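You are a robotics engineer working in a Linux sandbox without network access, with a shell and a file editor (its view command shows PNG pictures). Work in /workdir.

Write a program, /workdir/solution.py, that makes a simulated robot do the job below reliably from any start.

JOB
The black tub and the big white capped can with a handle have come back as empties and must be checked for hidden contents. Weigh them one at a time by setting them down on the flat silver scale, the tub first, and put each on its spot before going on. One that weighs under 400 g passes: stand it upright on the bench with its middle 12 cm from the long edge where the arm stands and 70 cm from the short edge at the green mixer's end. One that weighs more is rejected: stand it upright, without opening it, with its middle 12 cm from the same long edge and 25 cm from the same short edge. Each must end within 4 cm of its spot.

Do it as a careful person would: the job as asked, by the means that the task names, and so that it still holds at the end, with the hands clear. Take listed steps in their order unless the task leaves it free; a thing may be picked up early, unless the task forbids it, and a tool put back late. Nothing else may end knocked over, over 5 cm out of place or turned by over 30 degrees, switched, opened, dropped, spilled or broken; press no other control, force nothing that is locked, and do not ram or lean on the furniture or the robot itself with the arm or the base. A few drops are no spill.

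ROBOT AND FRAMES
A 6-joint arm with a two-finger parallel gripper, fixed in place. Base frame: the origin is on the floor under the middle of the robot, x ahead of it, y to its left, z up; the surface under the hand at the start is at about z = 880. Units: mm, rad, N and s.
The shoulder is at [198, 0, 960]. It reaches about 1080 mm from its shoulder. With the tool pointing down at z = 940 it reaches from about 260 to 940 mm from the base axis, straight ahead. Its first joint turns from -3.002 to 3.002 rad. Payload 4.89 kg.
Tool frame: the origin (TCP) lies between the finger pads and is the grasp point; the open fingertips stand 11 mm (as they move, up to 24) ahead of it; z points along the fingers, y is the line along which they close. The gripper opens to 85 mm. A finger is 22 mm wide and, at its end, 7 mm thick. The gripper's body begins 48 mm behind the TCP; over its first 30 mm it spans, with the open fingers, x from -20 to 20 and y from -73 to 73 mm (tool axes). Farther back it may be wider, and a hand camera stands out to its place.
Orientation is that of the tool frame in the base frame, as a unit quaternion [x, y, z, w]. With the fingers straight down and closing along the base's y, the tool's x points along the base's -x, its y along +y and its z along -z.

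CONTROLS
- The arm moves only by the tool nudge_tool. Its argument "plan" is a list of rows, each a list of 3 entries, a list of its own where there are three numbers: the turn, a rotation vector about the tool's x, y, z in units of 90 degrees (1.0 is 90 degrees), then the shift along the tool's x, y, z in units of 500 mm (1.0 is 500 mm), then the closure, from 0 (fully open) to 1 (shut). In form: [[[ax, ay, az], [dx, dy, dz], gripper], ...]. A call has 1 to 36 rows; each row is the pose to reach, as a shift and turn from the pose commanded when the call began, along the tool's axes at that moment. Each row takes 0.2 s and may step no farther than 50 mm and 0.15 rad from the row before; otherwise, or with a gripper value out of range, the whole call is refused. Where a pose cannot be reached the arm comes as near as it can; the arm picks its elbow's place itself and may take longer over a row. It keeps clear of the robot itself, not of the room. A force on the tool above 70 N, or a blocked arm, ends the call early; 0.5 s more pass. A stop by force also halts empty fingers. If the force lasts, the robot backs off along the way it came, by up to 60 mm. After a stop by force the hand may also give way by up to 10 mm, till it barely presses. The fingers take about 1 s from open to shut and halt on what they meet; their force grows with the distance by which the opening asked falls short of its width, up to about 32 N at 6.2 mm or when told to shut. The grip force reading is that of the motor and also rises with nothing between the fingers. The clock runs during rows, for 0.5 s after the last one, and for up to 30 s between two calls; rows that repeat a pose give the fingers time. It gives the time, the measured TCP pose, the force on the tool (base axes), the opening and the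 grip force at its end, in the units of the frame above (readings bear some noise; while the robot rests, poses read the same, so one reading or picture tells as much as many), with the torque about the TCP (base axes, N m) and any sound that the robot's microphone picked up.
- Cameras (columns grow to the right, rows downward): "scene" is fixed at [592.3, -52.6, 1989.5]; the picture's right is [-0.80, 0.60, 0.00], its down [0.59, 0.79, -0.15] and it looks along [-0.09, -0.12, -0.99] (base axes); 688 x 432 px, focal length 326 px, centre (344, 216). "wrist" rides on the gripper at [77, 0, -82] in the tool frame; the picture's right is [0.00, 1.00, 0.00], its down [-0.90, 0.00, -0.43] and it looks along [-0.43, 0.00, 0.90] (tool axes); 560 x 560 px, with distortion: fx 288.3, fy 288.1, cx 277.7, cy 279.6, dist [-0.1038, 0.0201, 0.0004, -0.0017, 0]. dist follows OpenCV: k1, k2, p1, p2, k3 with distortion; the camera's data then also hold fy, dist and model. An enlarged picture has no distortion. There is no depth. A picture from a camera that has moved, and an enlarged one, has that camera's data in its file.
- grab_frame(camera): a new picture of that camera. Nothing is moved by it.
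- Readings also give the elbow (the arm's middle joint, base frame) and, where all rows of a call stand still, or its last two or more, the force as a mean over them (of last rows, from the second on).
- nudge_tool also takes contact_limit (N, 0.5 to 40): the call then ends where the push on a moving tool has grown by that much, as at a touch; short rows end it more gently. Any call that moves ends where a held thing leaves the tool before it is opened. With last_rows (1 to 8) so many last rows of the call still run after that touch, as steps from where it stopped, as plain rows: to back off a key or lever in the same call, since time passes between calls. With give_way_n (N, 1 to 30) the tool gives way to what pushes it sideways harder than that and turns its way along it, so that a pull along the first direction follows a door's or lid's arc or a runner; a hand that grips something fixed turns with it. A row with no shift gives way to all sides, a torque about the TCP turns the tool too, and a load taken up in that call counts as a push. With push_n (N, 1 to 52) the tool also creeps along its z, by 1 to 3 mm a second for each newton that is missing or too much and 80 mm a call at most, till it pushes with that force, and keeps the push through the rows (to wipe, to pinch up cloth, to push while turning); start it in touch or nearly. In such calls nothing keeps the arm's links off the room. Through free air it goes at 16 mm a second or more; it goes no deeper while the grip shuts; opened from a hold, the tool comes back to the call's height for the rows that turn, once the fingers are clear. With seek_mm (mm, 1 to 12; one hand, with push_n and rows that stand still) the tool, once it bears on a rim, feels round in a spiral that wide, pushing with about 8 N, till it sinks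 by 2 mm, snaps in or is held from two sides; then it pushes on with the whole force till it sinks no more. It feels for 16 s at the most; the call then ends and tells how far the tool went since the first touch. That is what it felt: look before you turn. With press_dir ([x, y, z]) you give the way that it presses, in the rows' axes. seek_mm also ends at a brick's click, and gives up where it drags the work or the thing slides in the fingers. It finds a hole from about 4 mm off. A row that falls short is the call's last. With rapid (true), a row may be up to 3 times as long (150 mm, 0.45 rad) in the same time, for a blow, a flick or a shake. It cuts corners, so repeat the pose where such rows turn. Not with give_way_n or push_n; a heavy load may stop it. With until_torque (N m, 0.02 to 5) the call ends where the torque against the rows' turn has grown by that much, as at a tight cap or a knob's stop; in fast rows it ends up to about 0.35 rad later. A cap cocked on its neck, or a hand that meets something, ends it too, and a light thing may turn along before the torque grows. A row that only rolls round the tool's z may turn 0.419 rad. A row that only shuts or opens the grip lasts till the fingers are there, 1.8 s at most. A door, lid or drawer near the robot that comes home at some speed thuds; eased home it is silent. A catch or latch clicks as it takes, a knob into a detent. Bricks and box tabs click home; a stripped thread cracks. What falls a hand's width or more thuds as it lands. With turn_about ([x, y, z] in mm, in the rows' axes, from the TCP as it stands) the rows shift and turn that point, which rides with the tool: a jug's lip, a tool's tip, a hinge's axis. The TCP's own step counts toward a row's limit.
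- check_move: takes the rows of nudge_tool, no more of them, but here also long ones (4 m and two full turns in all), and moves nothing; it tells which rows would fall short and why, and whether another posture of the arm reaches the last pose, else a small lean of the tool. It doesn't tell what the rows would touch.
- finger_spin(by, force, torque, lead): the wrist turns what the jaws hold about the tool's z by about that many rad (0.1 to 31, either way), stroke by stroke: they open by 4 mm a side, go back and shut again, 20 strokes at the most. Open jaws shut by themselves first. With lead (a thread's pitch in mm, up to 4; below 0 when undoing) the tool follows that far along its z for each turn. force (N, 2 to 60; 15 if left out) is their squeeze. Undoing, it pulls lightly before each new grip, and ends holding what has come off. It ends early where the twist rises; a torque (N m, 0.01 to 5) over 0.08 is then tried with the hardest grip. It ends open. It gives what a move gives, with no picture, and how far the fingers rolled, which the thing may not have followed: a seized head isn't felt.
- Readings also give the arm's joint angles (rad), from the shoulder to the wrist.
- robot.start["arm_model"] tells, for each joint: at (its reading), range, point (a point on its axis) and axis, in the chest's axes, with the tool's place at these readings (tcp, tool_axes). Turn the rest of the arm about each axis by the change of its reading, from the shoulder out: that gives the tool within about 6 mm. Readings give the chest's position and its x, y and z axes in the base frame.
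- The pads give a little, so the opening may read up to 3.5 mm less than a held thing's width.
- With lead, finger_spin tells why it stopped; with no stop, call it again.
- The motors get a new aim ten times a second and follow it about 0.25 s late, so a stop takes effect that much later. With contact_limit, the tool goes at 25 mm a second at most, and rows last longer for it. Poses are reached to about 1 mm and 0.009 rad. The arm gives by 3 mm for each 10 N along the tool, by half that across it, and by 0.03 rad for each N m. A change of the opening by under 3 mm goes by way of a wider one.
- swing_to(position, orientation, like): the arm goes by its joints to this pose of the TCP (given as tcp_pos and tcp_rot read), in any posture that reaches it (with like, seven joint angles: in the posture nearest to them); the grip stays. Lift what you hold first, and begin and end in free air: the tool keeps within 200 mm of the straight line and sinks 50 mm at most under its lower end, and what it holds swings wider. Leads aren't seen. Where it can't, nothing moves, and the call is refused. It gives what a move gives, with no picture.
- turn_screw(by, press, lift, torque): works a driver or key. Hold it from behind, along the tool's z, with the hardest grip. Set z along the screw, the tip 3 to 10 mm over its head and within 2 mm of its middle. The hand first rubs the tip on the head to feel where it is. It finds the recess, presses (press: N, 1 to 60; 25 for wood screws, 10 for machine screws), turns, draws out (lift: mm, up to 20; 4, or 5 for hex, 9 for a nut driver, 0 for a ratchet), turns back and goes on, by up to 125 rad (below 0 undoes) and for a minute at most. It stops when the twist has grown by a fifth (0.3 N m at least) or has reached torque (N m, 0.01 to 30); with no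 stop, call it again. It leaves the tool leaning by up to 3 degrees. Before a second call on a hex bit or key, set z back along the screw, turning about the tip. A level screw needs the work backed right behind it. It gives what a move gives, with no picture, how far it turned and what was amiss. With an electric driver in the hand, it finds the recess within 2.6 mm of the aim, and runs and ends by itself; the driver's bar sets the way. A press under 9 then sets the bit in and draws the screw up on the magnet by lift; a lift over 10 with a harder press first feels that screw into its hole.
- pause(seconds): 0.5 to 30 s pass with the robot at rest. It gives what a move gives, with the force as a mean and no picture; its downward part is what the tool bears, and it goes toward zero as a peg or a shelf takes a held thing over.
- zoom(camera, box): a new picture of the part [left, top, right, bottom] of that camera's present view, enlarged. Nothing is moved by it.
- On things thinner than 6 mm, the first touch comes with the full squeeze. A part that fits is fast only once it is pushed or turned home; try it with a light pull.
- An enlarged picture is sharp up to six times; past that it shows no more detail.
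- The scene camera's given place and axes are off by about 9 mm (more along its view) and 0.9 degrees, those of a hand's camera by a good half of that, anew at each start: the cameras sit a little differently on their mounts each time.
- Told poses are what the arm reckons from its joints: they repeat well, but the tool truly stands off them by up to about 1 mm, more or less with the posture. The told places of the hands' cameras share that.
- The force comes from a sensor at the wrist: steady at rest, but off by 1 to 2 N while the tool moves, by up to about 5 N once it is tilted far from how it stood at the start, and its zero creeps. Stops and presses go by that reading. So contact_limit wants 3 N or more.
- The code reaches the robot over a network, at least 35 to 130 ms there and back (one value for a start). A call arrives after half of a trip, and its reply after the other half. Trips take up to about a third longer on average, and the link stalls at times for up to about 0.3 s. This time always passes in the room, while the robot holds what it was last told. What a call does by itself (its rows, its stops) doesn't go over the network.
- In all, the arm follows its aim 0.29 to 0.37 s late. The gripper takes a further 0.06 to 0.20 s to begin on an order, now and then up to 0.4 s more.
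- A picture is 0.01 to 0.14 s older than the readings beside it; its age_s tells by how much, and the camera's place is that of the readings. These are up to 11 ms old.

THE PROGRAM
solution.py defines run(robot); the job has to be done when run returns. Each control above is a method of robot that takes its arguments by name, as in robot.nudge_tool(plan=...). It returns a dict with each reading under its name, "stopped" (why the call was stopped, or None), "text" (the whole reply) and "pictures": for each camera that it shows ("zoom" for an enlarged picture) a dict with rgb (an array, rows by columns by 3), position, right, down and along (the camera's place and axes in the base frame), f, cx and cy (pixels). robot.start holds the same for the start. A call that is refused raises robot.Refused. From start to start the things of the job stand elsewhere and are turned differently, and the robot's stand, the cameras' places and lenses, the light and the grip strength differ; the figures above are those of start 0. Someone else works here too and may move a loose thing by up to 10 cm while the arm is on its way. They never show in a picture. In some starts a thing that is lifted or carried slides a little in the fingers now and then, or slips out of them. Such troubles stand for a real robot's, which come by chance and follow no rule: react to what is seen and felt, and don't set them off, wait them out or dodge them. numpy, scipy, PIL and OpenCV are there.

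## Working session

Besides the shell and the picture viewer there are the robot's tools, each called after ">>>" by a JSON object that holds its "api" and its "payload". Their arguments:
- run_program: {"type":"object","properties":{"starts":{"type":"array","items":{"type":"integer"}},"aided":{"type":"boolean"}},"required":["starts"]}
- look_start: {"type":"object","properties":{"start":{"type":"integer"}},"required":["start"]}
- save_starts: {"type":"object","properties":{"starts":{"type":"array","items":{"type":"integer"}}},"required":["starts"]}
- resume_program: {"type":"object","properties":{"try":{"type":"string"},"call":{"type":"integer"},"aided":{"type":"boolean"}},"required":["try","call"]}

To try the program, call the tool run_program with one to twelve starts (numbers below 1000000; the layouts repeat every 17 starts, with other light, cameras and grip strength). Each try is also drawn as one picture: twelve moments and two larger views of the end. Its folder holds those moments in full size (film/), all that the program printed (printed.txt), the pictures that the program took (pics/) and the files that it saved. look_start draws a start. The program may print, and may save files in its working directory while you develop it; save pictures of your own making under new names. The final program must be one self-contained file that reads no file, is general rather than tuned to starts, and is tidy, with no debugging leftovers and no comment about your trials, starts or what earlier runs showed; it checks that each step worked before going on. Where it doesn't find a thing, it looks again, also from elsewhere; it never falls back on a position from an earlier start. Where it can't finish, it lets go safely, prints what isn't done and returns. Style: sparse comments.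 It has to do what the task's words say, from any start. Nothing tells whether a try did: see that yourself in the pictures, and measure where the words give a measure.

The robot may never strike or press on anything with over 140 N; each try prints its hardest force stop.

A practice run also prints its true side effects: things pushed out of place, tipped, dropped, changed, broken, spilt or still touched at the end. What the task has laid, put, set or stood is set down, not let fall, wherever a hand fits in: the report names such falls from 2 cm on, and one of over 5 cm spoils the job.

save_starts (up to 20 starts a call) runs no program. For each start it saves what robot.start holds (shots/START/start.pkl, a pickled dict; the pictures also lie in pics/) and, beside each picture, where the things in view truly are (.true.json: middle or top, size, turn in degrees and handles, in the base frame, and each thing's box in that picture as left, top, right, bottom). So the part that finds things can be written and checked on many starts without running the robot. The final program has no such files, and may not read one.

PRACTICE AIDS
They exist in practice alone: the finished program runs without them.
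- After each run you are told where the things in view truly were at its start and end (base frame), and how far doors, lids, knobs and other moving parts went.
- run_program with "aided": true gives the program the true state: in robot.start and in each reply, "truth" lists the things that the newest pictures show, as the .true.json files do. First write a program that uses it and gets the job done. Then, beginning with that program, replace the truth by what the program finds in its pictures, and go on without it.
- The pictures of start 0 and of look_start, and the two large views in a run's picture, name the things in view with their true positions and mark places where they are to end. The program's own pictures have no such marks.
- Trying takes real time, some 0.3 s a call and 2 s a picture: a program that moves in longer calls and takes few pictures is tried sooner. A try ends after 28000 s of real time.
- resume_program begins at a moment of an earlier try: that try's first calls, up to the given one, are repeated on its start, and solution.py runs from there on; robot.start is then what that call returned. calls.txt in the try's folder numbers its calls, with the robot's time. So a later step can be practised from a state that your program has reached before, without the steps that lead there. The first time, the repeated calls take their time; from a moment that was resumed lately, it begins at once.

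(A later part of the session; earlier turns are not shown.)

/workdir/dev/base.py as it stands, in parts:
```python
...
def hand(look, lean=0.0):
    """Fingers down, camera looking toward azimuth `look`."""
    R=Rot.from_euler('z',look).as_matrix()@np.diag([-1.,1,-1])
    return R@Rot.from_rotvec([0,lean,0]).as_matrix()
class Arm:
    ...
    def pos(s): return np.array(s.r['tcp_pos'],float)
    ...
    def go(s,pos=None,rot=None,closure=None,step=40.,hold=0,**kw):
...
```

```bash
cd /workdir; cat runs/005_start13/printed.txt; cat > dev/mont.py <<'EOF'
import cv2,glob,sys,numpy as np,os
def mont(fs,out,cols=4,size=420):
    ims=[]
    for f in fs:
        im=cv2.imread(f) if isinstance(f,str) else f
        s=size/max(im.shape[:2]); im=cv2.resize(im,None,fx=s,fy=s,interpolation=cv2.INTER_AREA)
        c=np.zeros((size,size,3),np.uint8); c[:im.shape[0],:im.shape[1]]=im[:size,:size]
        if isinstance(f,str): cv2.putText(c,os.path.basename(f)[:-4],(3,15),0,.5,(0,0,255),1)
        ims.append(c)
    while len(ims)%cols: ims.append(ims[0]*0)
    cv2.imwrite(out,np.vstack([np.hstack(ims[i:i+cols]) for i in range(0,len(ims),cols)]))
if __name__=='__main__':
    fs=sorted(f for f in glob.glob(sys.argv[1]+'/pics/*.png'))
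    a=int(sys.argv[2]) if len(sys.argv)>2 else 0; b=int(sys.argv[3]) if len(sys.argv)>3 else a+16
    print(len(fs)); mont(fs[a:b],'pics/m.png')
EOF
python3 dev/mont.py runs/005_start13 2 18
```

```text
go [ 530.  -99. 1300.] -> [529.4, -99.1, 1299.5] F [-0.2, 0.2, 0.0] T [-0.02, -0.02, -0.01] gap 85.1 0.1 None []
go [ 237. -458. 1300.] -> [236.4, -459.2, 1299.6] F [0.0, 0.0, 0.1] T [0.0, 0.01, 0.0] gap 85.1 0.0 None []
go [ 237. -458. 1100.] -> [236.0, -459.1, 1100.6] F [-0.4, -0.1, 0.3] T [0.02, -0.07, 0.01] gap 51.2 0.0 None []
W [-0.3, 0.3, 0.1] [-0.04, -0.03, 0.01] 51.2 0.1
go [ 237. -458.  958.] -> [237.1, -458.9, 958.4] F [-0.1, -0.1, 0.0] T [0.03, -0.02, 0.01] gap 51.2 0.1 None []
go [ 237. -459.  958.] -> [237.1, -458.9, 958.5] F [0.2, -0.4, 0.3] T [0.06, 0.03, 0.0] gap 0.0 22.1 None []
W [0.0, -0.2, 0.1] [0.03, 0.0, 0.0] 0.0 21.8
go [ 237. -458. 1000.] -> [236.0, -457.9, 999.7] F [-0.3, 0.4, -0.5] T [-0.07, -0.05, -0.02] gap 0.0 22.2 None []
W [-0.3, 0.3, -0.4] [-0.05, -0.04, -0.02] 0.0 22.7
go [ 566. -570. 1000.] -> [566.0, -569.6, 998.9] F [0.0, 0.3, 0.4] T [-0.06, -0.01, -0.01] gap 0.0 22.2 None []
W [-0.1, 0.2, -0.6] [-0.02, -0.01, -0.02] 0.0 22.1
go [ 566. -570.  960.] -> [565.4, -571.0, 960.1] F [0.2, 0.1, 0.1] T [-0.02, 0.03, 0.0] gap 0.0 21.8 None []
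W [0.2, 0.4, 0.2] [-0.08, 0.03, 0.01] 0.0 22.5
go [ 565. -571.  960.] -> [565.4, -571.0, 960.3] F [0.3, -0.2, 0.0] T [0.03, 0.04, 0.01] gap 51.2 0.1 None []
go [ 566. -570. 1100.] -> [565.1, -570.2, 1099.3] F [-0.1, 0.3, 0.0] T [-0.05, -0.03, 0.0] gap 51.2 0.0 None []
go [ 486. -382. 1099.] -> [484.6, -382.0, 1099.3] F [0.0, 0.0, 0.2] T [0.01, 0.01, 0.0] gap 51.2 0.0 None []
go [ 486. -382. 1050.] -> [485.6, -381.7, 1050.5] F [0.5, -0.2, 0.2] T [0.04, 0.07, 0.01] gap 51.2 0.1 None []
go [ 486. -382. 1100.] -> [485.9, -381.6, 1100.2] F [-0.1, 0.1, -0.1] T [0.0, -0.02, -0.01] gap 51.2 0.1 None []
go [ 566. -570. 1100.] -> [566.5, -570.3, 1099.0] F [-0.2, -0.1, -0.1] T [0.0, -0.02, -0.01] gap 51.2 0.2 None []
go [ 566. -570.  976.] -> [565.8, -570.5, 975.9] F [-0.3, -0.1, 0.3] T [0.0, -0.03, 0.01] gap 51.2 0.1 None []
go [ 566. -570.  976.] -> [565.5, -570.6, 975.9] F [0.0, 0.0, 0.3] T [-0.01, 0.01, 0.01] gap 0.0 22.8 None []
go [ 566. -570. 1000.] -> [566.5, -570.1, 999.9] F [-0.2, 0.0, -0.3] T [0.0, -0.02, -0.01] gap 0.0 22.9 None []
W [-0.1, -0.2, 0.0] [0.03, -0.02, -0.01] 0.0 22.4
go [ 295. -333. 1000.] -> [295.5, -333.0, 1000.5] F [0.1, 0.1, 0.5] T [0.01, 0.01, 0.0] gap 0.0 22.7 None []
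go [ 295. -333.  940.] -> [295.5, -333.1, 940.4] F [0.2, 0.9, 0.8] T [-0.1, 0.05, -0.01] gap 0.0 22.7 None []
W [0.0, 0.3, 0.0] [-0.02, -0.01, 0.01] 0.0 22.4
go [ 296. -333.  940.] -> [295.0, -333.3, 940.4] F [0.3, 0.4, 0.1] T [-0.03, 0.02, 0.0] gap 50.9 0.0 None []
go [ 295. -333. 1250.] -> [294.8, -332.2, 1249.5] F [0.3, 0.3, 0.0] T [-0.03, 0.04, -0.02] gap 85.1 0.1 None []
go [ 588.  -93. 1250.] -> [588.5, -92.8, 1251.9] F [-0.3, 0.4, 0.1] T [-0.08, -0.05, -0.01] gap 85.1 0.0 None []
W [-0.3, 0.4, -0.1] [-0.05, -0.04, -0.01] 85.1 0.0
go [ 588.  -93. 1140.] -> [586.9, -93.6, 1139.9] F [0.0, 0.2, 0.4] T [-0.02, 0.0, 0.0] gap 85.1 0.0 None []
go [ 587.  -94. 1140.] -> [587.1, -93.6, 1141.3] F [0.4, 1.5, 4.7] T [-0.32, 0.14, -0.01] gap 46.7 27.3 None []
W [0.3, 1.7, 4.7] [-0.34, 0.14, 0.0] 46.7 27.2
go [ 588.  -93. 1180.] -> [588.7, -93.4, 1178.5] F [-0.5, 0.0, 0.2] T [0.01, -0.07, 0.0] gap 0.0 22.4 stopped in row 8: the held thing left the tool; the commanded pose is now the measured one []
W [-0.3, 0.0, 0.0] [0.01, -0.04, -0.01] 0.0 22.6
go [ 588.  -93. 1300.] -> [587.8, -93.0, 1300.2] F [0.0, -0.1, -0.3] T [0.02, -0.01, 0.0] gap 0.0 22.7 None []
W [-0.1, 0.0, -0.2] [0.0, -0.02, 0.01] 0.0 22.5
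go [ 620. -516. 1300.] -> [611.3, -411.4, 1300.9] F [0.4, 0.3, -0.1] T [-0.06, 0.07, -0.01] gap 0.0 22.5 None []
W [0.4, 0.1, 0.0] [-0.02, 0.05, 0.0] 0.0 23.3
go [ 620. -516. 1180.] -> [619.5, -514.9, 1180.4] F [0.1, 0.3, 0.3] T [-0.04, 0.02, 0.0] gap 0.0 22.6 None []
W [-0.3, 0.6, -0.1] [-0.09, -0.04, -0.01] 0.0 23.0
go [ 620. -516. 1140.] -> [620.1, -516.0, 1139.7] F [-0.3, 0.1, -0.2] T [-0.01, -0.05, 0.0] gap 0.0 23.0 None []
W [0.0, -0.1, -0.4] [0.02, 0.01, 0.0] 0.0 22.8
go [ 620. -516. 1140.] -> [620.1, -516.0, 1139.4] F [0.1, 0.0, -0.3] T [0.02, 0.0, 0.01] gap 85.1 0.1 None []
go [ 620. -516. 1250.] -> [619.3, -515.4, 1217.4] F [-0.1, 0.6, -0.4] T [-0.06, -0.02, 0.0] gap 85.1 0.1 None []
go [ 486. -382. 1217.] -> [485.1, -382.3, 1216.9] F [0.0, -0.3, 0.0] T [0.04, 0.0, 0.0] gap 85.1 0.0 None []
go [ 486. -382. 1050.] -> [485.0, -380.5, 1050.0] F [0.1, 0.1, -0.1] T [-0.02, 0.02, 0.0] gap 85.1 0.1 None []
22
```

View /workdir/pics/m.png

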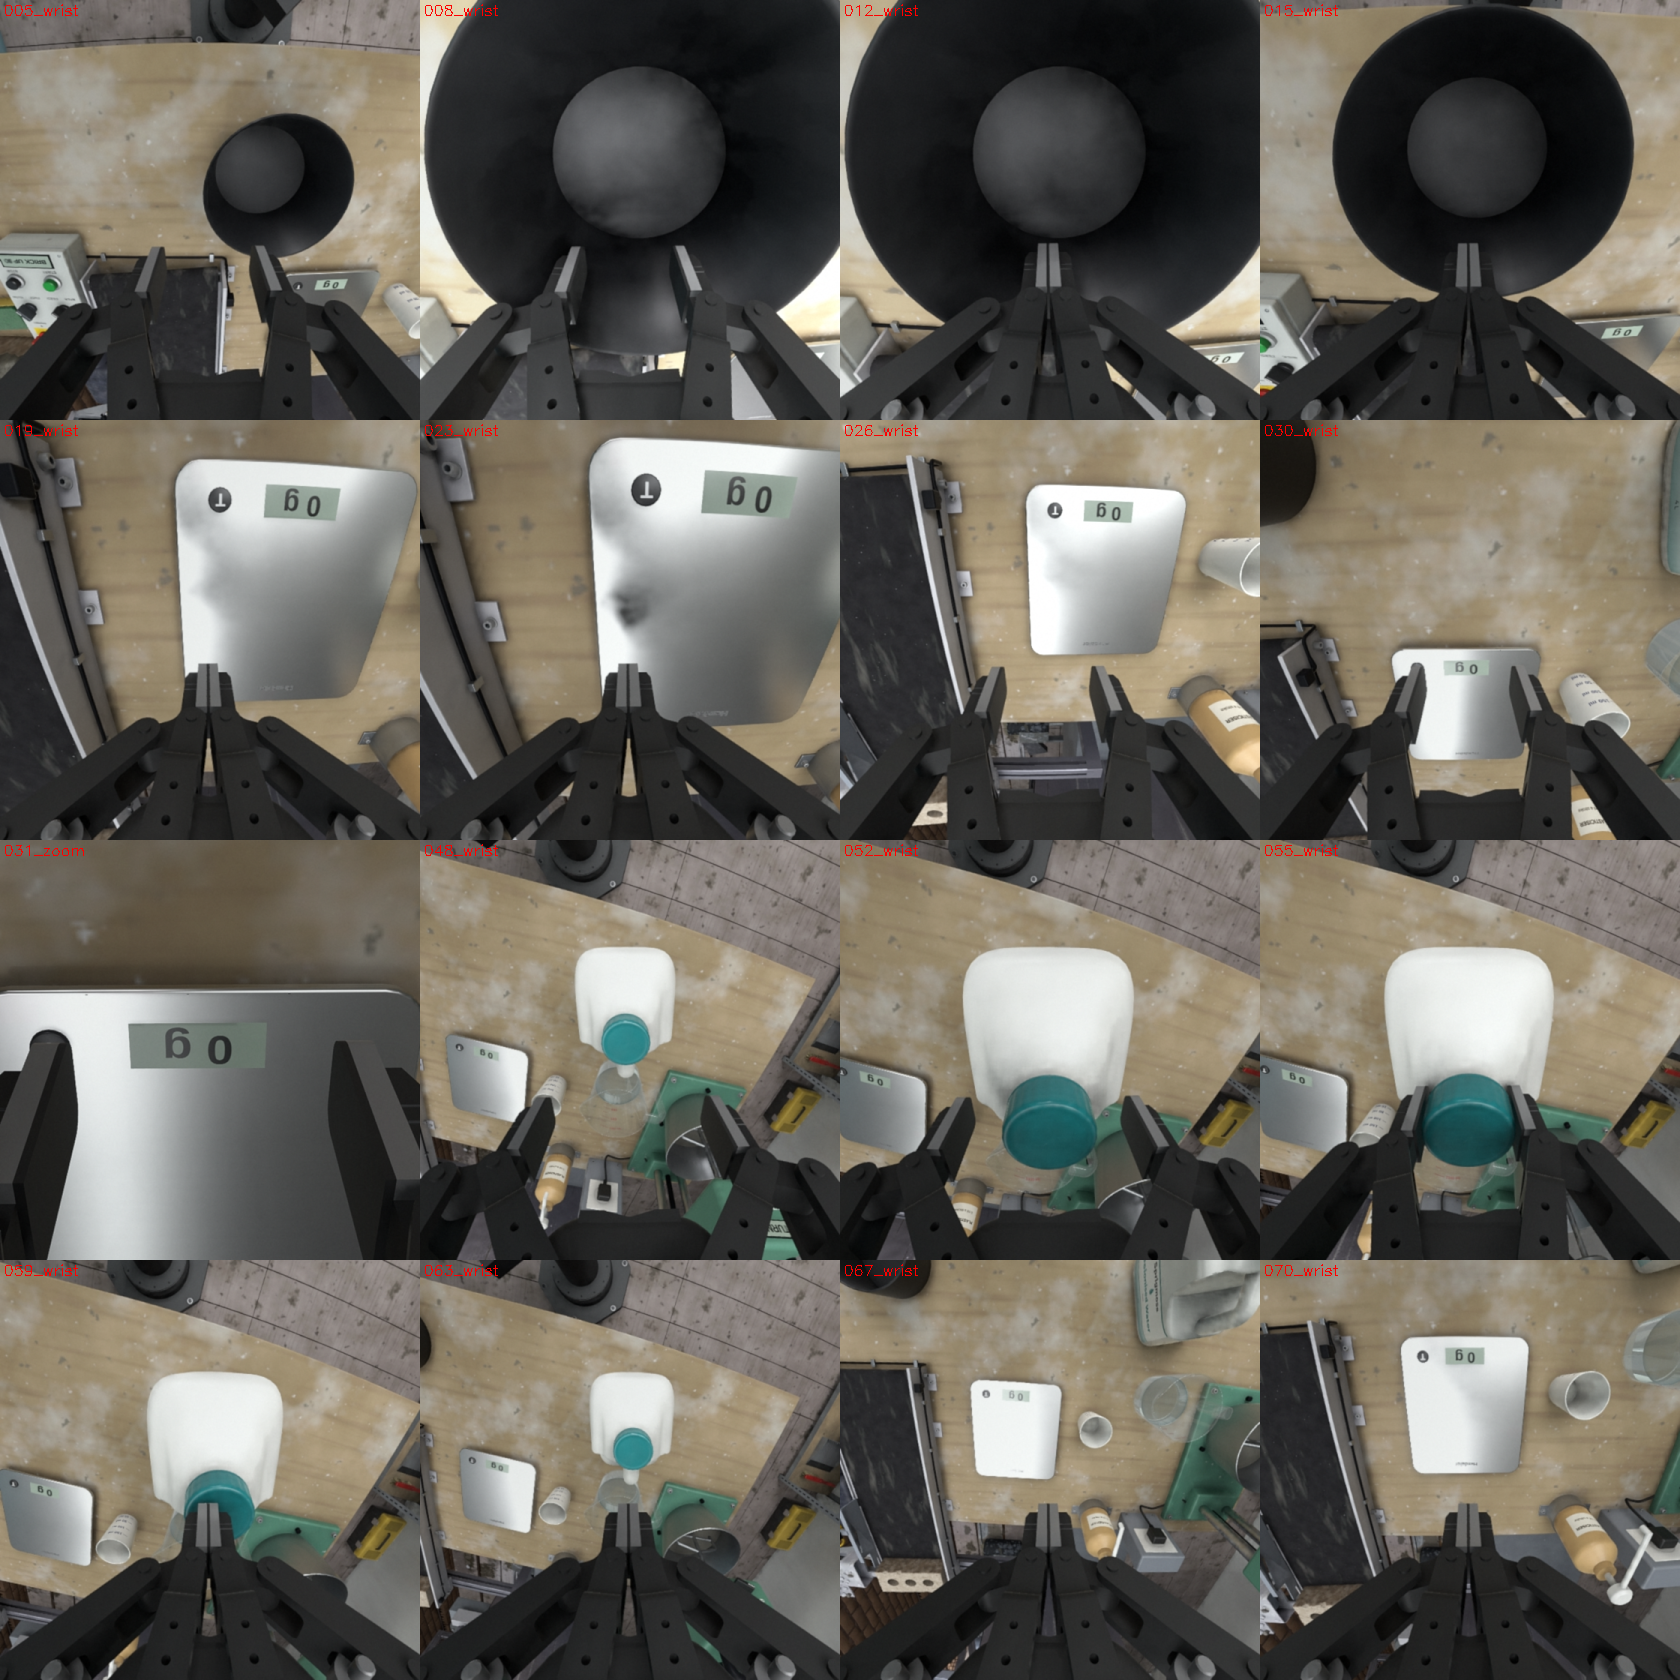

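```bash
cd /workdir && cat > dev/e3.py <<'EOF'
def run(robot):
    a=Arm(robot)
    T={t['name']:t for t in robot.start['truth']}
    jug=np.array(T['deionised water jug']['centre']); yaw=np.radians(T['deionised water jug']['yaw'])
    def at(p,z): return np.array([p[0],p[1],z])
    def weigh():
        r=robot.pause(seconds=1.0); print('W',r['ft_force'],r['wrist_torque'],r['finger_gap'],r['finger_force'])
    yaw=(yaw+np.pi/2+np.pi/4)%np.pi-np.pi/2-np.pi/4
    Rj=hand(yaw)
    a.go(at(a.pos,1280))
    a.go(at(jug,1280),Rj); weigh()
    a.go(at(jug,1200),Rj)
    r=robot.grab_frame(camera='wrist'); T={t['name']:t for t in r['truth']}
    jug=np.array(T['deionised water jug']['centre'])
    a.go(at(jug,1200),Rj)
    a.go(at(jug,1142),Rj,step=20)
    a.go(closure=1); weigh()
    for z in range(1144,1170,3):
        a.go(at(jug,z),Rj,step=2,hold=2)
    weigh()
    robot.grab_frame(camera='wrist')
    a.go(at(jug,1135),Rj,step=2,contact_limit=30); weigh()
    a.go(closure=0); a.go(at(jug,1250))
EOF
cat dev/base.py dev/e3.py > solution.py
```

```text
(no output)
```

>>> {"api": "run_program", "payload": {"starts": [13,1,7], "aided": true}}

```text
start 13: the program ran to its end; ended at 36 s after 24 calls; force stops 0; side effects: none; picture: runs/006_start13/film.png
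truly, at the start (base frame, mm): mortar tub middle [291.0, -404.0, 928.0], turned -153.0 degrees; kitchen scale pan top [620.0, -516.0, 898.0], turned -135.0 degrees; bench front strip top [265.0, -378.0, 880.0], turned -135.0 degrees; deionised water jug middle [588.0, -93.0, 1014.0], turned -29.0 degrees; lid middle [588.0, -93.0, 1140.0], turned -29.0 degrees; measuring jug middle [766.0, -196.0, 952.0], turned 45.0 degrees; mixer switch middle [902.0, -39.0, 1157.0], turned to -60.0 degrees (shut -60.0, open 60.0); dosing cup middle [702.0, -358.0, 923.0], turned -135.0 degrees
truly, at the end (base frame, mm): mortar tub middle [291.0, -404.0, 928.0], turned -153.0 degrees; kitchen scale pan top [620.0, -516.0, 898.0], turned -135.0 degrees; bench front strip top [265.0, -378.0, 880.0], turned -135.0 degrees; deionised water jug middle [590.0, -89.0, 1014.0], turned -29.0 degrees; lid middle [590.0, -89.0, 1140.0], turned -29.0 degrees; mixer switch middle [902.0, -39.0, 1157.0], turned to -60.0 degrees (shut -60.0, open 60.0); measuring jug middle [766.0, -196.0, 952.0], turned 45.0 degrees; dosing cup middle [702.0, -358.0, 923.0], turned -135.0 degrees; mixer head middle [1015.0, -152.0, 1180.0], slid to 0.0 (shut 0.0, open 170.0)
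truly, parts that move: mixer switch turns from -60 (shut) to 60 (open) degrees: -60 at the start, -60 to -60 on the way, -60 at the end; mixer head slides from 0 (shut) to 170 (open) mm: 0 at the start, 0 to 0 on the way, 0 at the end; mixer paddle turns from 0 (shut) to 360 (open) degrees: -0 at the start, -0 to -0 on the way, -0 at the end
go [ 530.  -99. 1280.] -> [529.7, -99.3, 1279.6] F [-0.3, 0.2, -0.3] T [-0.02, -0.04, 0.0] gap 85.1 0.1 None []
go [ 588.  -93. 1280.] -> [588.1, -92.8, 1280.4] F [-0.3, -0.1, -0.4] T [-0.01, -0.05, -0.01] gap 85.1 0.0 None []
W [-0.6, 0.4, -0.5] [-0.06, -0.1, 0.0] 85.1 0.0
go [ 588.  -93. 1200.] -> [588.0, -92.8, 1200.6] F [0.0, 0.2, 0.4] T [-0.02, 0.01, 0.01] gap 85.1 0.1 None []
go [ 588.  -93. 1200.] -> [588.1, -93.1, 1199.4] F [-0.2, 0.2, 0.2] T [-0.03, -0.02, 0.0] gap 85.1 0.1 None []
go [ 588.  -93. 1142.] -> [587.0, -93.6, 1141.9] F [-0.1, 0.3, 0.1] T [-0.03, -0.01, 0.01] gap 85.1 0.1 None []
go [ 587.  -94. 1142.] -> [587.2, -93.2, 1142.2] F [0.5, 0.3, -0.1] T [-0.05, 0.06, 0.02] gap 46.7 27.3 None []
W [0.1, 0.1, 0.3] [-0.02, 0.05, 0.03] 46.7 27.6
go [ 588.  -93. 1144.] -> [587.3, -93.1, 1142.2] F [-2.7, -0.6, -2.2] T [-0.44, 0.28, -0.18] gap 46.7 27.3 None []
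go [ 588.  -93. 1147.] -> [589.4, -92.7, 1143.3] F [0.0, -0.1, -15.6] T [-0.06, -0.03, 0.0] gap 46.7 27.6 None []
go [ 588.  -93. 1150.] -> [587.6, -93.3, 1154.8] F [0.4, 0.1, -15.9] T [-0.08, 0.05, -0.01] gap 46.7 27.9 None []
go [ 588.  -93. 1153.] -> [588.2, -93.5, 1153.1] F [0.3, 0.2, -15.4] T [-0.06, -0.02, 0.0] gap 46.7 27.1 None []
go [ 588.  -93. 1156.] -> [588.3, -92.3, 1156.2] F [-0.1, 0.0, -15.6] T [-0.02, -0.06, 0.0] gap 46.7 27.4 None []
go [ 588.  -93. 1159.] -> [587.6, -93.3, 1158.2] F [0.1, 0.2, -16.1] T [-0.06, -0.01, -0.01] gap 46.7 27.3 None []
go [ 588.  -93. 1162.] -> [588.4, -93.3, 1162.9] F [0.4, 0.0, -15.5] T [-0.06, 0.03, -0.01] gap 46.7 27.0 None []
go [ 588.  -93. 1165.] -> [587.7, -92.9, 1165.2] F [-0.4, -0.1, -15.2] T [-0.01, -0.07, 0.0] gap 46.7 27.3 None []
go [ 588.  -93. 1168.] -> [588.1, -93.0, 1167.1] F [-0.2, 0.0, -15.6] T [-0.12, -0.05, 0.0] gap 46.7 27.0 None []
W [-0.1, -0.4, -15.9] [-0.07, -0.1, -0.01] 46.7 27.3
go [ 588.  -93. 1135.] -> [588.0, -92.6, 1143.2] F [2.0, 1.7, 2.0] T [-0.01, 0.11, 0.01] gap 46.7 27.2 None []
W [1.9, 1.7, 2.3] [0.01, 0.08, 0.02] 46.7 27.4
go [ 588.  -93. 1143.] -> [588.1, -92.6, 1143.2] F [-0.3, 0.2, 0.2] T [-0.03, -0.04, 0.0] gap 85.1 0.2 None []
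go [ 588.  -93. 1250.] -> [587.5, -93.1, 1242.5] F [0.1, -0.4, -0.1] T [0.06, 0.03, -0.01] gap 85.1 0.0 None []

start 1: the program ran to its end; ended at 37 s after 24 calls; force stops 0; side effects: none; picture: runs/006_start1/film.png
truly, at the start (base frame, mm): mortar tub middle [135.0, -477.0, 928.0], turned -152.0 degrees; kitchen scale pan top [569.0, -496.0, 898.0], turned -135.0 degrees; bench front strip top [265.0, -308.0, 880.0], turned -135.0 degrees; deionised water jug middle [625.0, 2.0, 1014.0], turned 19.0 degrees; lid middle [625.0, 2.0, 1140.0], turned 19.0 degrees; measuring jug middle [715.0, -175.0, 952.0], turned 45.0 degrees; dosing cup middle [652.0, -338.0, 923.0], turned -135.0 degrees; mixer switch middle [902.0, 31.0, 1157.0], turned to -60.0 degrees (shut -60.0, open 60.0)
truly, at the end (base frame, mm): mortar tub middle [135.0, -477.0, 928.0], turned -152.0 degrees; kitchen scale pan top [569.0, -496.0, 898.0], turned -135.0 degrees; bench front strip top [265.0, -308.0, 880.0], turned -135.0 degrees; deionised water jug middle [625.0, 5.0, 1014.0], turned 19.0 degrees; lid middle [625.0, 5.0, 1140.0], turned 19.0 degrees; mixer switch middle [902.0, 31.0, 1157.0], turned to -60.0 degrees (shut -60.0, open 60.0); measuring jug middle [715.0, -175.0, 952.0], turned 45.0 degrees; mixer head middle [1015.0, -81.0, 1180.0], slid to 0.0 (shut 0.0, open 170.0); mixer paddle middle [955.0, -21.0, 977.0], turned to -0.0 degrees (shut 0.0, open 360.0); mixing bowl middle [955.0, -21.0, 965.0], turned -135.0 degrees
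truly, parts that move: mixer switch turns from -60 (shut) to 60 (open) degrees: -60 at the start, -60 to -60 on the way, -60 at the end; mixer head slides from 0 (shut) to 170 (open) mm: 0 at the start, 0 to 0 on the way, 0 at the end; mixer paddle turns from 0 (shut) to 360 (open) degrees: -0 at the start, -0 to -0 on the way, -0 at the end
go [ 550. -110. 1280.] -> [549.7, -109.9, 1279.7] F [-0.2, 0.5, -0.8] T [-0.08, -0.01, -0.01] gap 85.1 0.0 None []
go [ 625.    2. 1280.] -> [624.6, 2.1, 1280.7] F [0.4, 0.2, -0.3] T [-0.02, 0.04, 0.0] gap 85.1 0.1 None []
W [0.3, 0.3, 0.4] [-0.03, 0.04, 0.01] 85.1 0.0
go [ 625.    2. 1200.] -> [625.5, 1.7, 1200.7] F [0.4, 0.2, 0.0] T [0.01, 0.07, 0.04] gap 85.1 0.0 None []
go [ 625.    2. 1200.] -> [624.7, 1.8, 1199.1] F [0.0, 0.2, 0.4] T [-0.01, 0.01, 0.03] gap 85.1 0.0 None []
go [ 625.    2. 1142.] -> [624.6, 1.5, 1142.1] F [-0.1, 0.2, 0.2] T [-0.02, -0.01, 0.01] gap 85.1 0.0 None []
go [ 625.    2. 1142.] -> [624.7, 1.4, 1142.3] F [0.2, 0.6, 0.5] T [-0.06, 0.03, 0.02] gap 46.8 40.2 None []
W [0.5, 0.4, 0.3] [-0.05, 0.07, 0.03] 46.8 39.8
go [ 625.    2. 1144.] -> [624.7, 1.4, 1142.3] F [-0.7, -2.1, -4.0] T [-0.35, -0.18, 0.02] gap 46.8 40.2 None []
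go [ 625.    2. 1147.] -> [626.4, 3.0, 1143.3] F [-0.5, -0.1, -15.5] T [0.0, -0.1, -0.01] gap 46.8 40.0 None []
go [ 625.    2. 1150.] -> [625.5, 2.2, 1154.6] F [-0.2, 0.1, -16.0] T [0.02, -0.11, 0.01] gap 46.8 39.2 None []
go [ 625.    2. 1153.] -> [624.5, 2.0, 1153.2] F [0.1, 0.4, -15.4] T [-0.05, -0.04, 0.02] gap 46.8 39.3 None []
go [ 625.    2. 1156.] -> [625.3, 1.9, 1156.4] F [-0.4, 0.0, -15.2] T [0.03, -0.13, 0.0] gap 46.8 39.6 None []
go [ 625.    2. 1159.] -> [624.9, 2.3, 1158.4] F [-0.2, 0.1, -15.9] T [0.0, -0.04, -0.01] gap 46.8 39.5 None []
go [ 625.    2. 1162.] -> [625.0, 1.6, 1162.3] F [0.2, 0.2, -16.7] T [-0.01, -0.01, 0.01] gap 46.8 39.5 None []
go [ 625.    2. 1165.] -> [624.9, 1.9, 1165.1] F [0.0, 0.2, -16.0] T [-0.01, -0.09, 0.02] gap 46.8 39.1 None []
go [ 625.    2. 1168.] -> [624.7, 2.2, 1167.9] F [0.3, -0.3, -15.8] T [0.04, -0.05, -0.01] gap 46.8 39.5 None []
W [0.2, 0.0, -15.7] [0.03, -0.05, 0.0] 46.8 39.5
go [ 625.    2. 1135.] -> [625.4, 2.8, 1142.9] F [1.1, 3.6, 3.4] T [-0.11, 0.04, 0.0] gap 46.8 39.8 None []
W [0.9, 3.3, 2.7] [-0.08, -0.05, 0.02] 46.8 39.1
go [ 625.    3. 1143.] -> [625.7, 2.7, 1143.0] F [0.4, 0.7, 0.1] T [-0.08, 0.06, 0.02] gap 85.1 0.1 None []
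go [ 625.    2. 1250.] -> [624.2, 1.7, 1242.7] F [-0.2, 0.0, -0.9] T [0.01, -0.04, 0.0] gap 85.1 0.0 None []

start 7: the program ran to its end; ended at 40 s after 24 calls; force stops 0; side effects: none; picture: runs/006_start7/film.png
truly, at the start (base frame, mm): mortar tub middle [242.0, -519.0, 928.0], turned 162.0 degrees; kitchen scale pan top [573.0, -460.0, 898.0], turned -135.0 degrees; bench front strip top [301.0, -343.0, 880.0], turned -135.0 degrees; deionised water jug middle [537.0, 5.0, 1014.0], turned -134.0 degrees; lid middle [537.0, 5.0, 1140.0], turned -134.0 degrees; measuring jug middle [719.0, -140.0, 952.0], turned 45.0 degrees; dosing cup middle [655.0, -302.0, 923.0], turned -135.0 degrees
truly, at the end (base frame, mm): mortar tub middle [242.0, -519.0, 928.0], turned 162.0 degrees; kitchen scale pan top [573.0, -460.0, 898.0], turned -135.0 degrees; bench front strip top [301.0, -343.0, 880.0], turned -135.0 degrees; deionised water jug middle [538.0, 3.0, 1014.0], turned -134.0 degrees; lid middle [538.0, 3.0, 1140.0], turned -134.0 degrees; measuring jug middle [719.0, -140.0, 952.0], turned 45.0 degrees
go [ 467.  -81. 1280.] -> [467.2, -80.7, 1279.3] F [-0.5, 0.1, -0.2] T [-0.03, -0.06, -0.01] gap 85.3 0.2 None []
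go [ 537.    5. 1280.] -> [537.6, 5.2, 1280.9] F [0.0, 0.1, 0.8] T [-0.02, 0.01, 0.01] gap 85.3 0.1 None []
W [0.2, 0.5, 0.8] [-0.08, 0.04, 0.01] 85.3 0.0
go [ 537.    5. 1200.] -> [536.8, 4.5, 1200.0] F [0.0, -0.7, 0.2] T [0.1, 0.0, 0.01] gap 85.3 0.0 None []
go [ 537.    5. 1200.] -> [537.1, 5.2, 1199.8] F [-0.1, 0.1, 0.8] T [-0.02, -0.01, 0.0] gap 85.3 0.1 None []
go [ 537.    5. 1142.] -> [537.2, 5.4, 1142.1] F [-0.5, 0.4, 0.4] T [-0.07, -0.08, 0.02] gap 85.3 0.2 None []
go [ 537.    5. 1142.] -> [537.2, 5.3, 1142.4] F [-0.5, -0.1, 3.1] T [0.08, 0.15, 0.0] gap 46.8 26.7 None []
W [-0.5, -0.1, 3.3] [0.05, 0.19, 0.01] 46.8 26.8
go [ 537.    5. 1144.] -> [537.0, 4.6, 1142.7] F [1.3, 1.5, -1.8] T [0.18, 0.42, -0.03] gap 46.8 26.5 None []
go [ 537.    5. 1147.] -> [536.7, 5.0, 1143.4] F [-0.5, 0.7, -12.8] T [0.11, 0.23, 0.02] gap 46.8 26.5 None []
go [ 537.    5. 1150.] -> [536.7, 5.2, 1154.3] F [0.0, -0.1, -15.5] T [0.01, 0.09, 0.0] gap 46.8 25.4 None []
go [ 537.    5. 1153.] -> [537.2, 5.6, 1152.9] F [0.1, -0.3, -15.5] T [0.0, 0.11, 0.01] gap 46.8 25.9 None []
go [ 537.    5. 1156.] -> [537.4, 4.5, 1155.9] F [0.0, -0.3, -15.7] T [0.01, 0.07, 0.0] gap 46.8 26.0 None []
go [ 537.    5. 1159.] -> [537.1, 4.7, 1158.8] F [-0.3, 0.3, -15.2] T [-0.07, 0.03, -0.01] gap 46.8 25.4 None []
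go [ 537.    5. 1162.] -> [536.6, 5.3, 1162.3] F [-0.2, -0.4, -15.2] T [0.0, 0.07, -0.02] gap 46.8 25.3 None []
go [ 537.    5. 1165.] -> [536.9, 5.0, 1165.3] F [0.4, -0.3, -15.4] T [-0.01, 0.16, -0.01] gap 46.8 25.8 None []
go [ 537.    5. 1168.] -> [537.3, 5.0, 1167.8] F [0.3, 0.3, -15.3] T [-0.06, 0.12, 0.0] gap 46.8 25.3 None []
W [0.2, 0.3, -15.4] [-0.08, 0.12, 0.0] 46.8 25.5
go [ 537.    5. 1135.] -> [537.2, 5.0, 1143.3] F [2.4, -1.0, 5.3] T [0.08, 0.23, 0.01] gap 46.8 26.1 None []
W [2.4, -0.8, 5.1] [0.06, 0.22, 0.0] 46.8 25.5
go [ 537.    5. 1143.] -> [537.0, 5.1, 1143.5] F [0.0, -0.6, 0.1] T [0.07, 0.0, 0.0] gap 85.3 0.1 None []
go [ 537.    5. 1250.] -> [536.5, 5.3, 1241.3] F [0.3, -0.4, -0.3] T [0.03, 0.05, -0.01] gap 85.3 0.1 None []
```

```bash
cd /workdir && python3 -c "
import json,numpy as np
u=np.array([1,1])/2**.5; v=np.array([1,-1])/2**.5
for i in range(17):
    T={t['name']:t for t in json.load(open(f'shots/{i}/pics/000_scene.true.json'))['things']}
    c=np.array(T['bench front strip']['top'][:2]); o=c+830*u-130*v
    f=lambda p:(round(-(np.array(p[:2])-o)@u),round((np.array(p[:2])-o)@v))
    pan=np.array(T['kitchen scale pan']['top'][:2])
    print(i,'base',f([60,0]),'tub',f(T['mortar tub']['centre']),'jug',f(T['deionised water jug']['centre']),T['deionised water jug']['yaw']-45,'pan',f(pan),'D',round(np.linalg.norm(pan-[60,0])),'cup',f(pan+[82,158]),'mj',f(pan+[146,320]))
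"; python3 dev/mont.py runs/005_start13 18 22
```

```text
0 base (807, -283) tub (790, 102) jug (312, 194) -132.0 pan (720, 564) D 852 cup (550, 510) mj (390, 441)
1 base (757, -233) tub (1041, 158) jug (356, 165) -26.0 pan (748, 478) D 711 cup (578, 424) mj (418, 355)
2 base (708, -233) tub (1048, 198) jug (373, 158) -18.0 pan (720, 448) D 681 cup (550, 394) mj (390, 325)
3 base (758, -283) tub (1001, 158) jug (501, 214) -178.0 pan (757, 477) D 760 cup (587, 423) mj (428, 354)
4 base (808, -233) tub (843, 224) jug (460, 97) -203.0 pan (720, 556) D 794 cup (551, 503) mj (391, 433)
5 base (708, -233) tub (921, 132) jug (291, 148) -16.0 pan (720, 558) D 791 cup (551, 504) mj (391, 435)
6 base (758, -332) tub (844, 158) jug (390, 95) -42.0 pan (720, 434) D 767 cup (550, 380) mj (390, 311)
7 base (758, -283) tub (996, 213) jug (417, 51) -179.0 pan (720, 405) D 689 cup (551, 351) mj (391, 282)
8 base (758, -283) tub (978, 119) jug (355, 95) 51.0 pan (758, 478) D 761 cup (588, 424) mj (428, 355)
9 base (757, -233) tub (1041, 174) jug (452, 78) 97.0 pan (720, 542) D 775 cup (550, 488) mj (390, 418)
10 base (758, -283) tub (1049, 90) jug (341, 153) 18.0 pan (720, 432) D 716 cup (551, 378) mj (391, 309)
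11 base (708, -282) tub (1083, 131) jug (363, 151) -154.0 pan (761, 478) D 762 cup (591, 424) mj (431, 355)
12 base (758, -283) tub (875, 152) jug (470, 67) -180.0 pan (720, 401) D 685 cup (551, 347) mj (391, 278)
13 base (708, -282) tub (830, 167) jug (400, 157) -74.0 pan (677, 479) D 761 cup (507, 425) mj (347, 356)
14 base (758, -283) tub (854, 177) jug (427, 102) 47.0 pan (762, 478) D 761 cup (592, 424) mj (433, 355)
15 base (757, -233) tub (987, 164) jug (492, 143) -147.0 pan (719, 558) D 791 cup (549, 504) mj (389, 435)
16 base (758, -332) tub (847, 223) jug (476, 146) -13.0 pan (720, 578) D 911 cup (551, 524) mj (391, 455)
22
```

View /workdir/runs/006_start7/film.png

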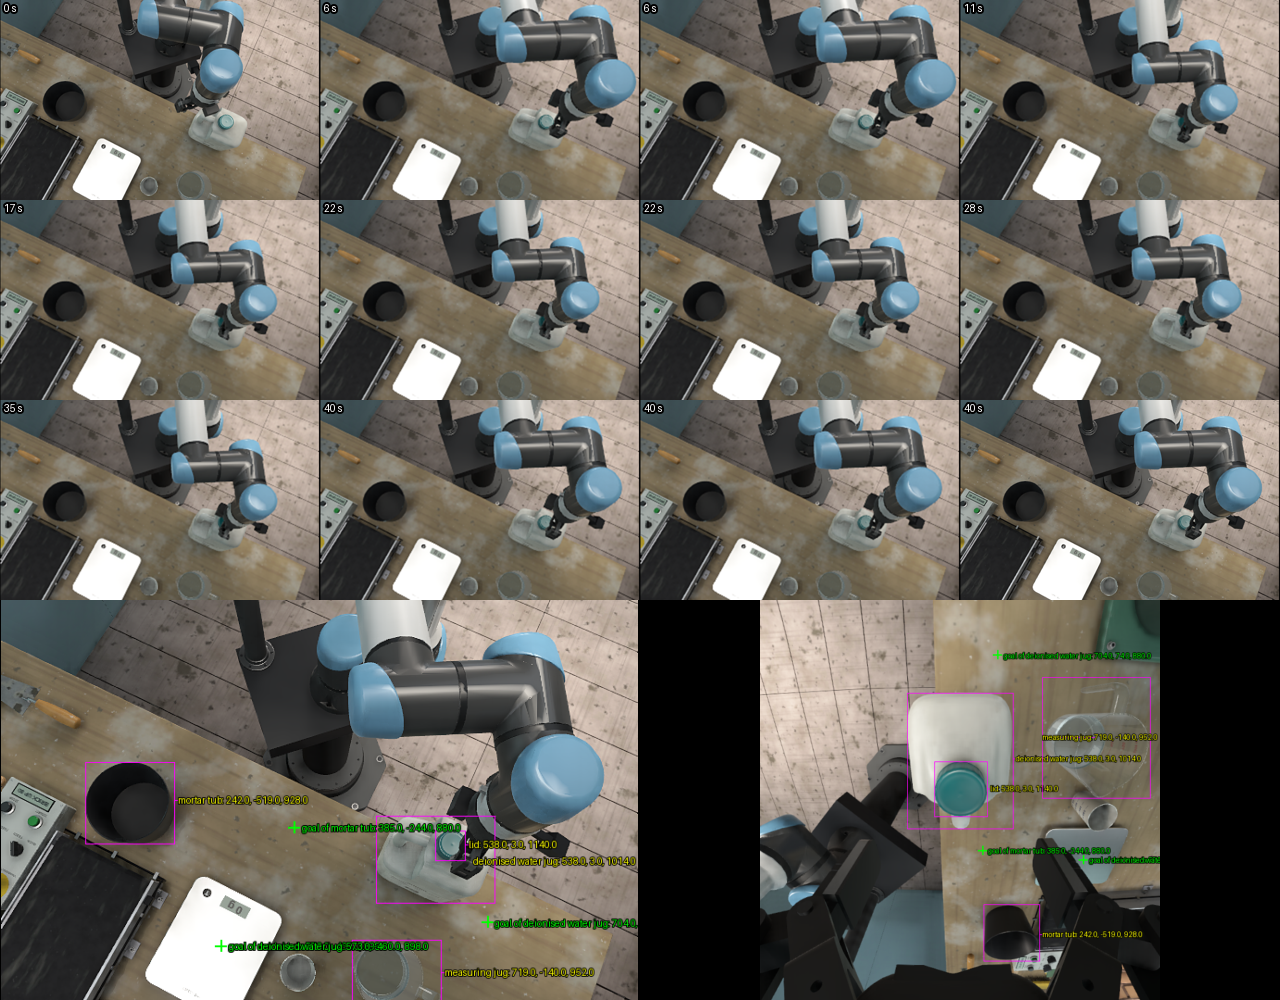

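>>> {"api": "save_starts", "payload": {"starts": [17,18,19,20,21,22,23,24,25,26,27,28,29,30,31,32,33]}}

```text
shots/17: start.pkl, pics/000_scene.true.json, pics/000_wrist.true.json
shots/18: start.pkl, pics/000_scene.true.json, pics/000_wrist.true.json
shots/19: start.pkl, pics/000_scene.true.json, pics/000_wrist.true.json
shots/20: start.pkl, pics/000_scene.true.json, pics/000_wrist.true.json
shots/21: start.pkl, pics/000_scene.true.json, pics/000_wrist.true.json
shots/22: start.pkl, pics/000_scene.true.json, pics/000_wrist.true.json
shots/23: start.pkl, pics/000_scene.true.json, pics/000_wrist.true.json
shots/24: start.pkl, pics/000_scene.true.json, pics/000_wrist.true.json
shots/25: start.pkl, pics/000_scene.true.json, pics/000_wrist.true.json
shots/26: start.pkl, pics/000_scene.true.json, pics/000_wrist.true.json
shots/27: start.pkl, pics/000_scene.true.json, pics/000_wrist.true.json
shots/28: start.pkl, pics/000_scene.true.json, pics/000_wrist.true.json
shots/29: start.pkl, pics/000_scene.true.json, pics/000_wrist.true.json
shots/30: start.pkl, pics/000_scene.true.json, pics/000_wrist.true.json
shots/31: start.pkl, pics/000_scene.true.json, pics/000_wrist.true.json
shots/32: start.pkl, pics/000_scene.true.json, pics/000_wrist.true.json
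shots/33: start.pkl, pics/000_scene.true.json, pics/000_wrist.true.json
```

```bash
cd /workdir && cat > dev/e4.py <<'EOF'
def run(robot):
    a=Arm(robot)
    log=[('start',robot.start)]
    def snap(tag,c='wrist'):
        r=robot.grab_frame(camera=c); log.append((tag,r)); return r
    a.go([a.pos[0],a.pos[1],max(a.pos[2],1270)])
    f0=-np.pi/4
    for az,r,z,turn,lean in [(-30,450,1400,0,.15),(0,450,1400,0,.3),(35,500,1380,0,.1),(22,560,1300,70,0),(5,640,1290,0,-.1),(-10,560,1300,-80,0.1)]:
        az=f0+np.radians(az)
        a.go([60+r*np.cos(az),r*np.sin(az),z],hand(az+np.radians(turn),lean),hold=1); snap('survey')
    snap('scene','scene')
    r=robot.check_move(plan=[[[0,0,0],[0,0,0.2],0],[[0,0,0],[0,0,-0.8],0],[[0,0,1],[0,0,0],0]])
    print(r)
    r=robot.check_move(plan=[[[0,0,0],[0,0,0.2],0]])
    print(r)
    pickle.dump(log,open('log.pkl','wb'))
EOF
cat dev/base.py dev/e4.py > solution.py
```

```text
(no output)
```

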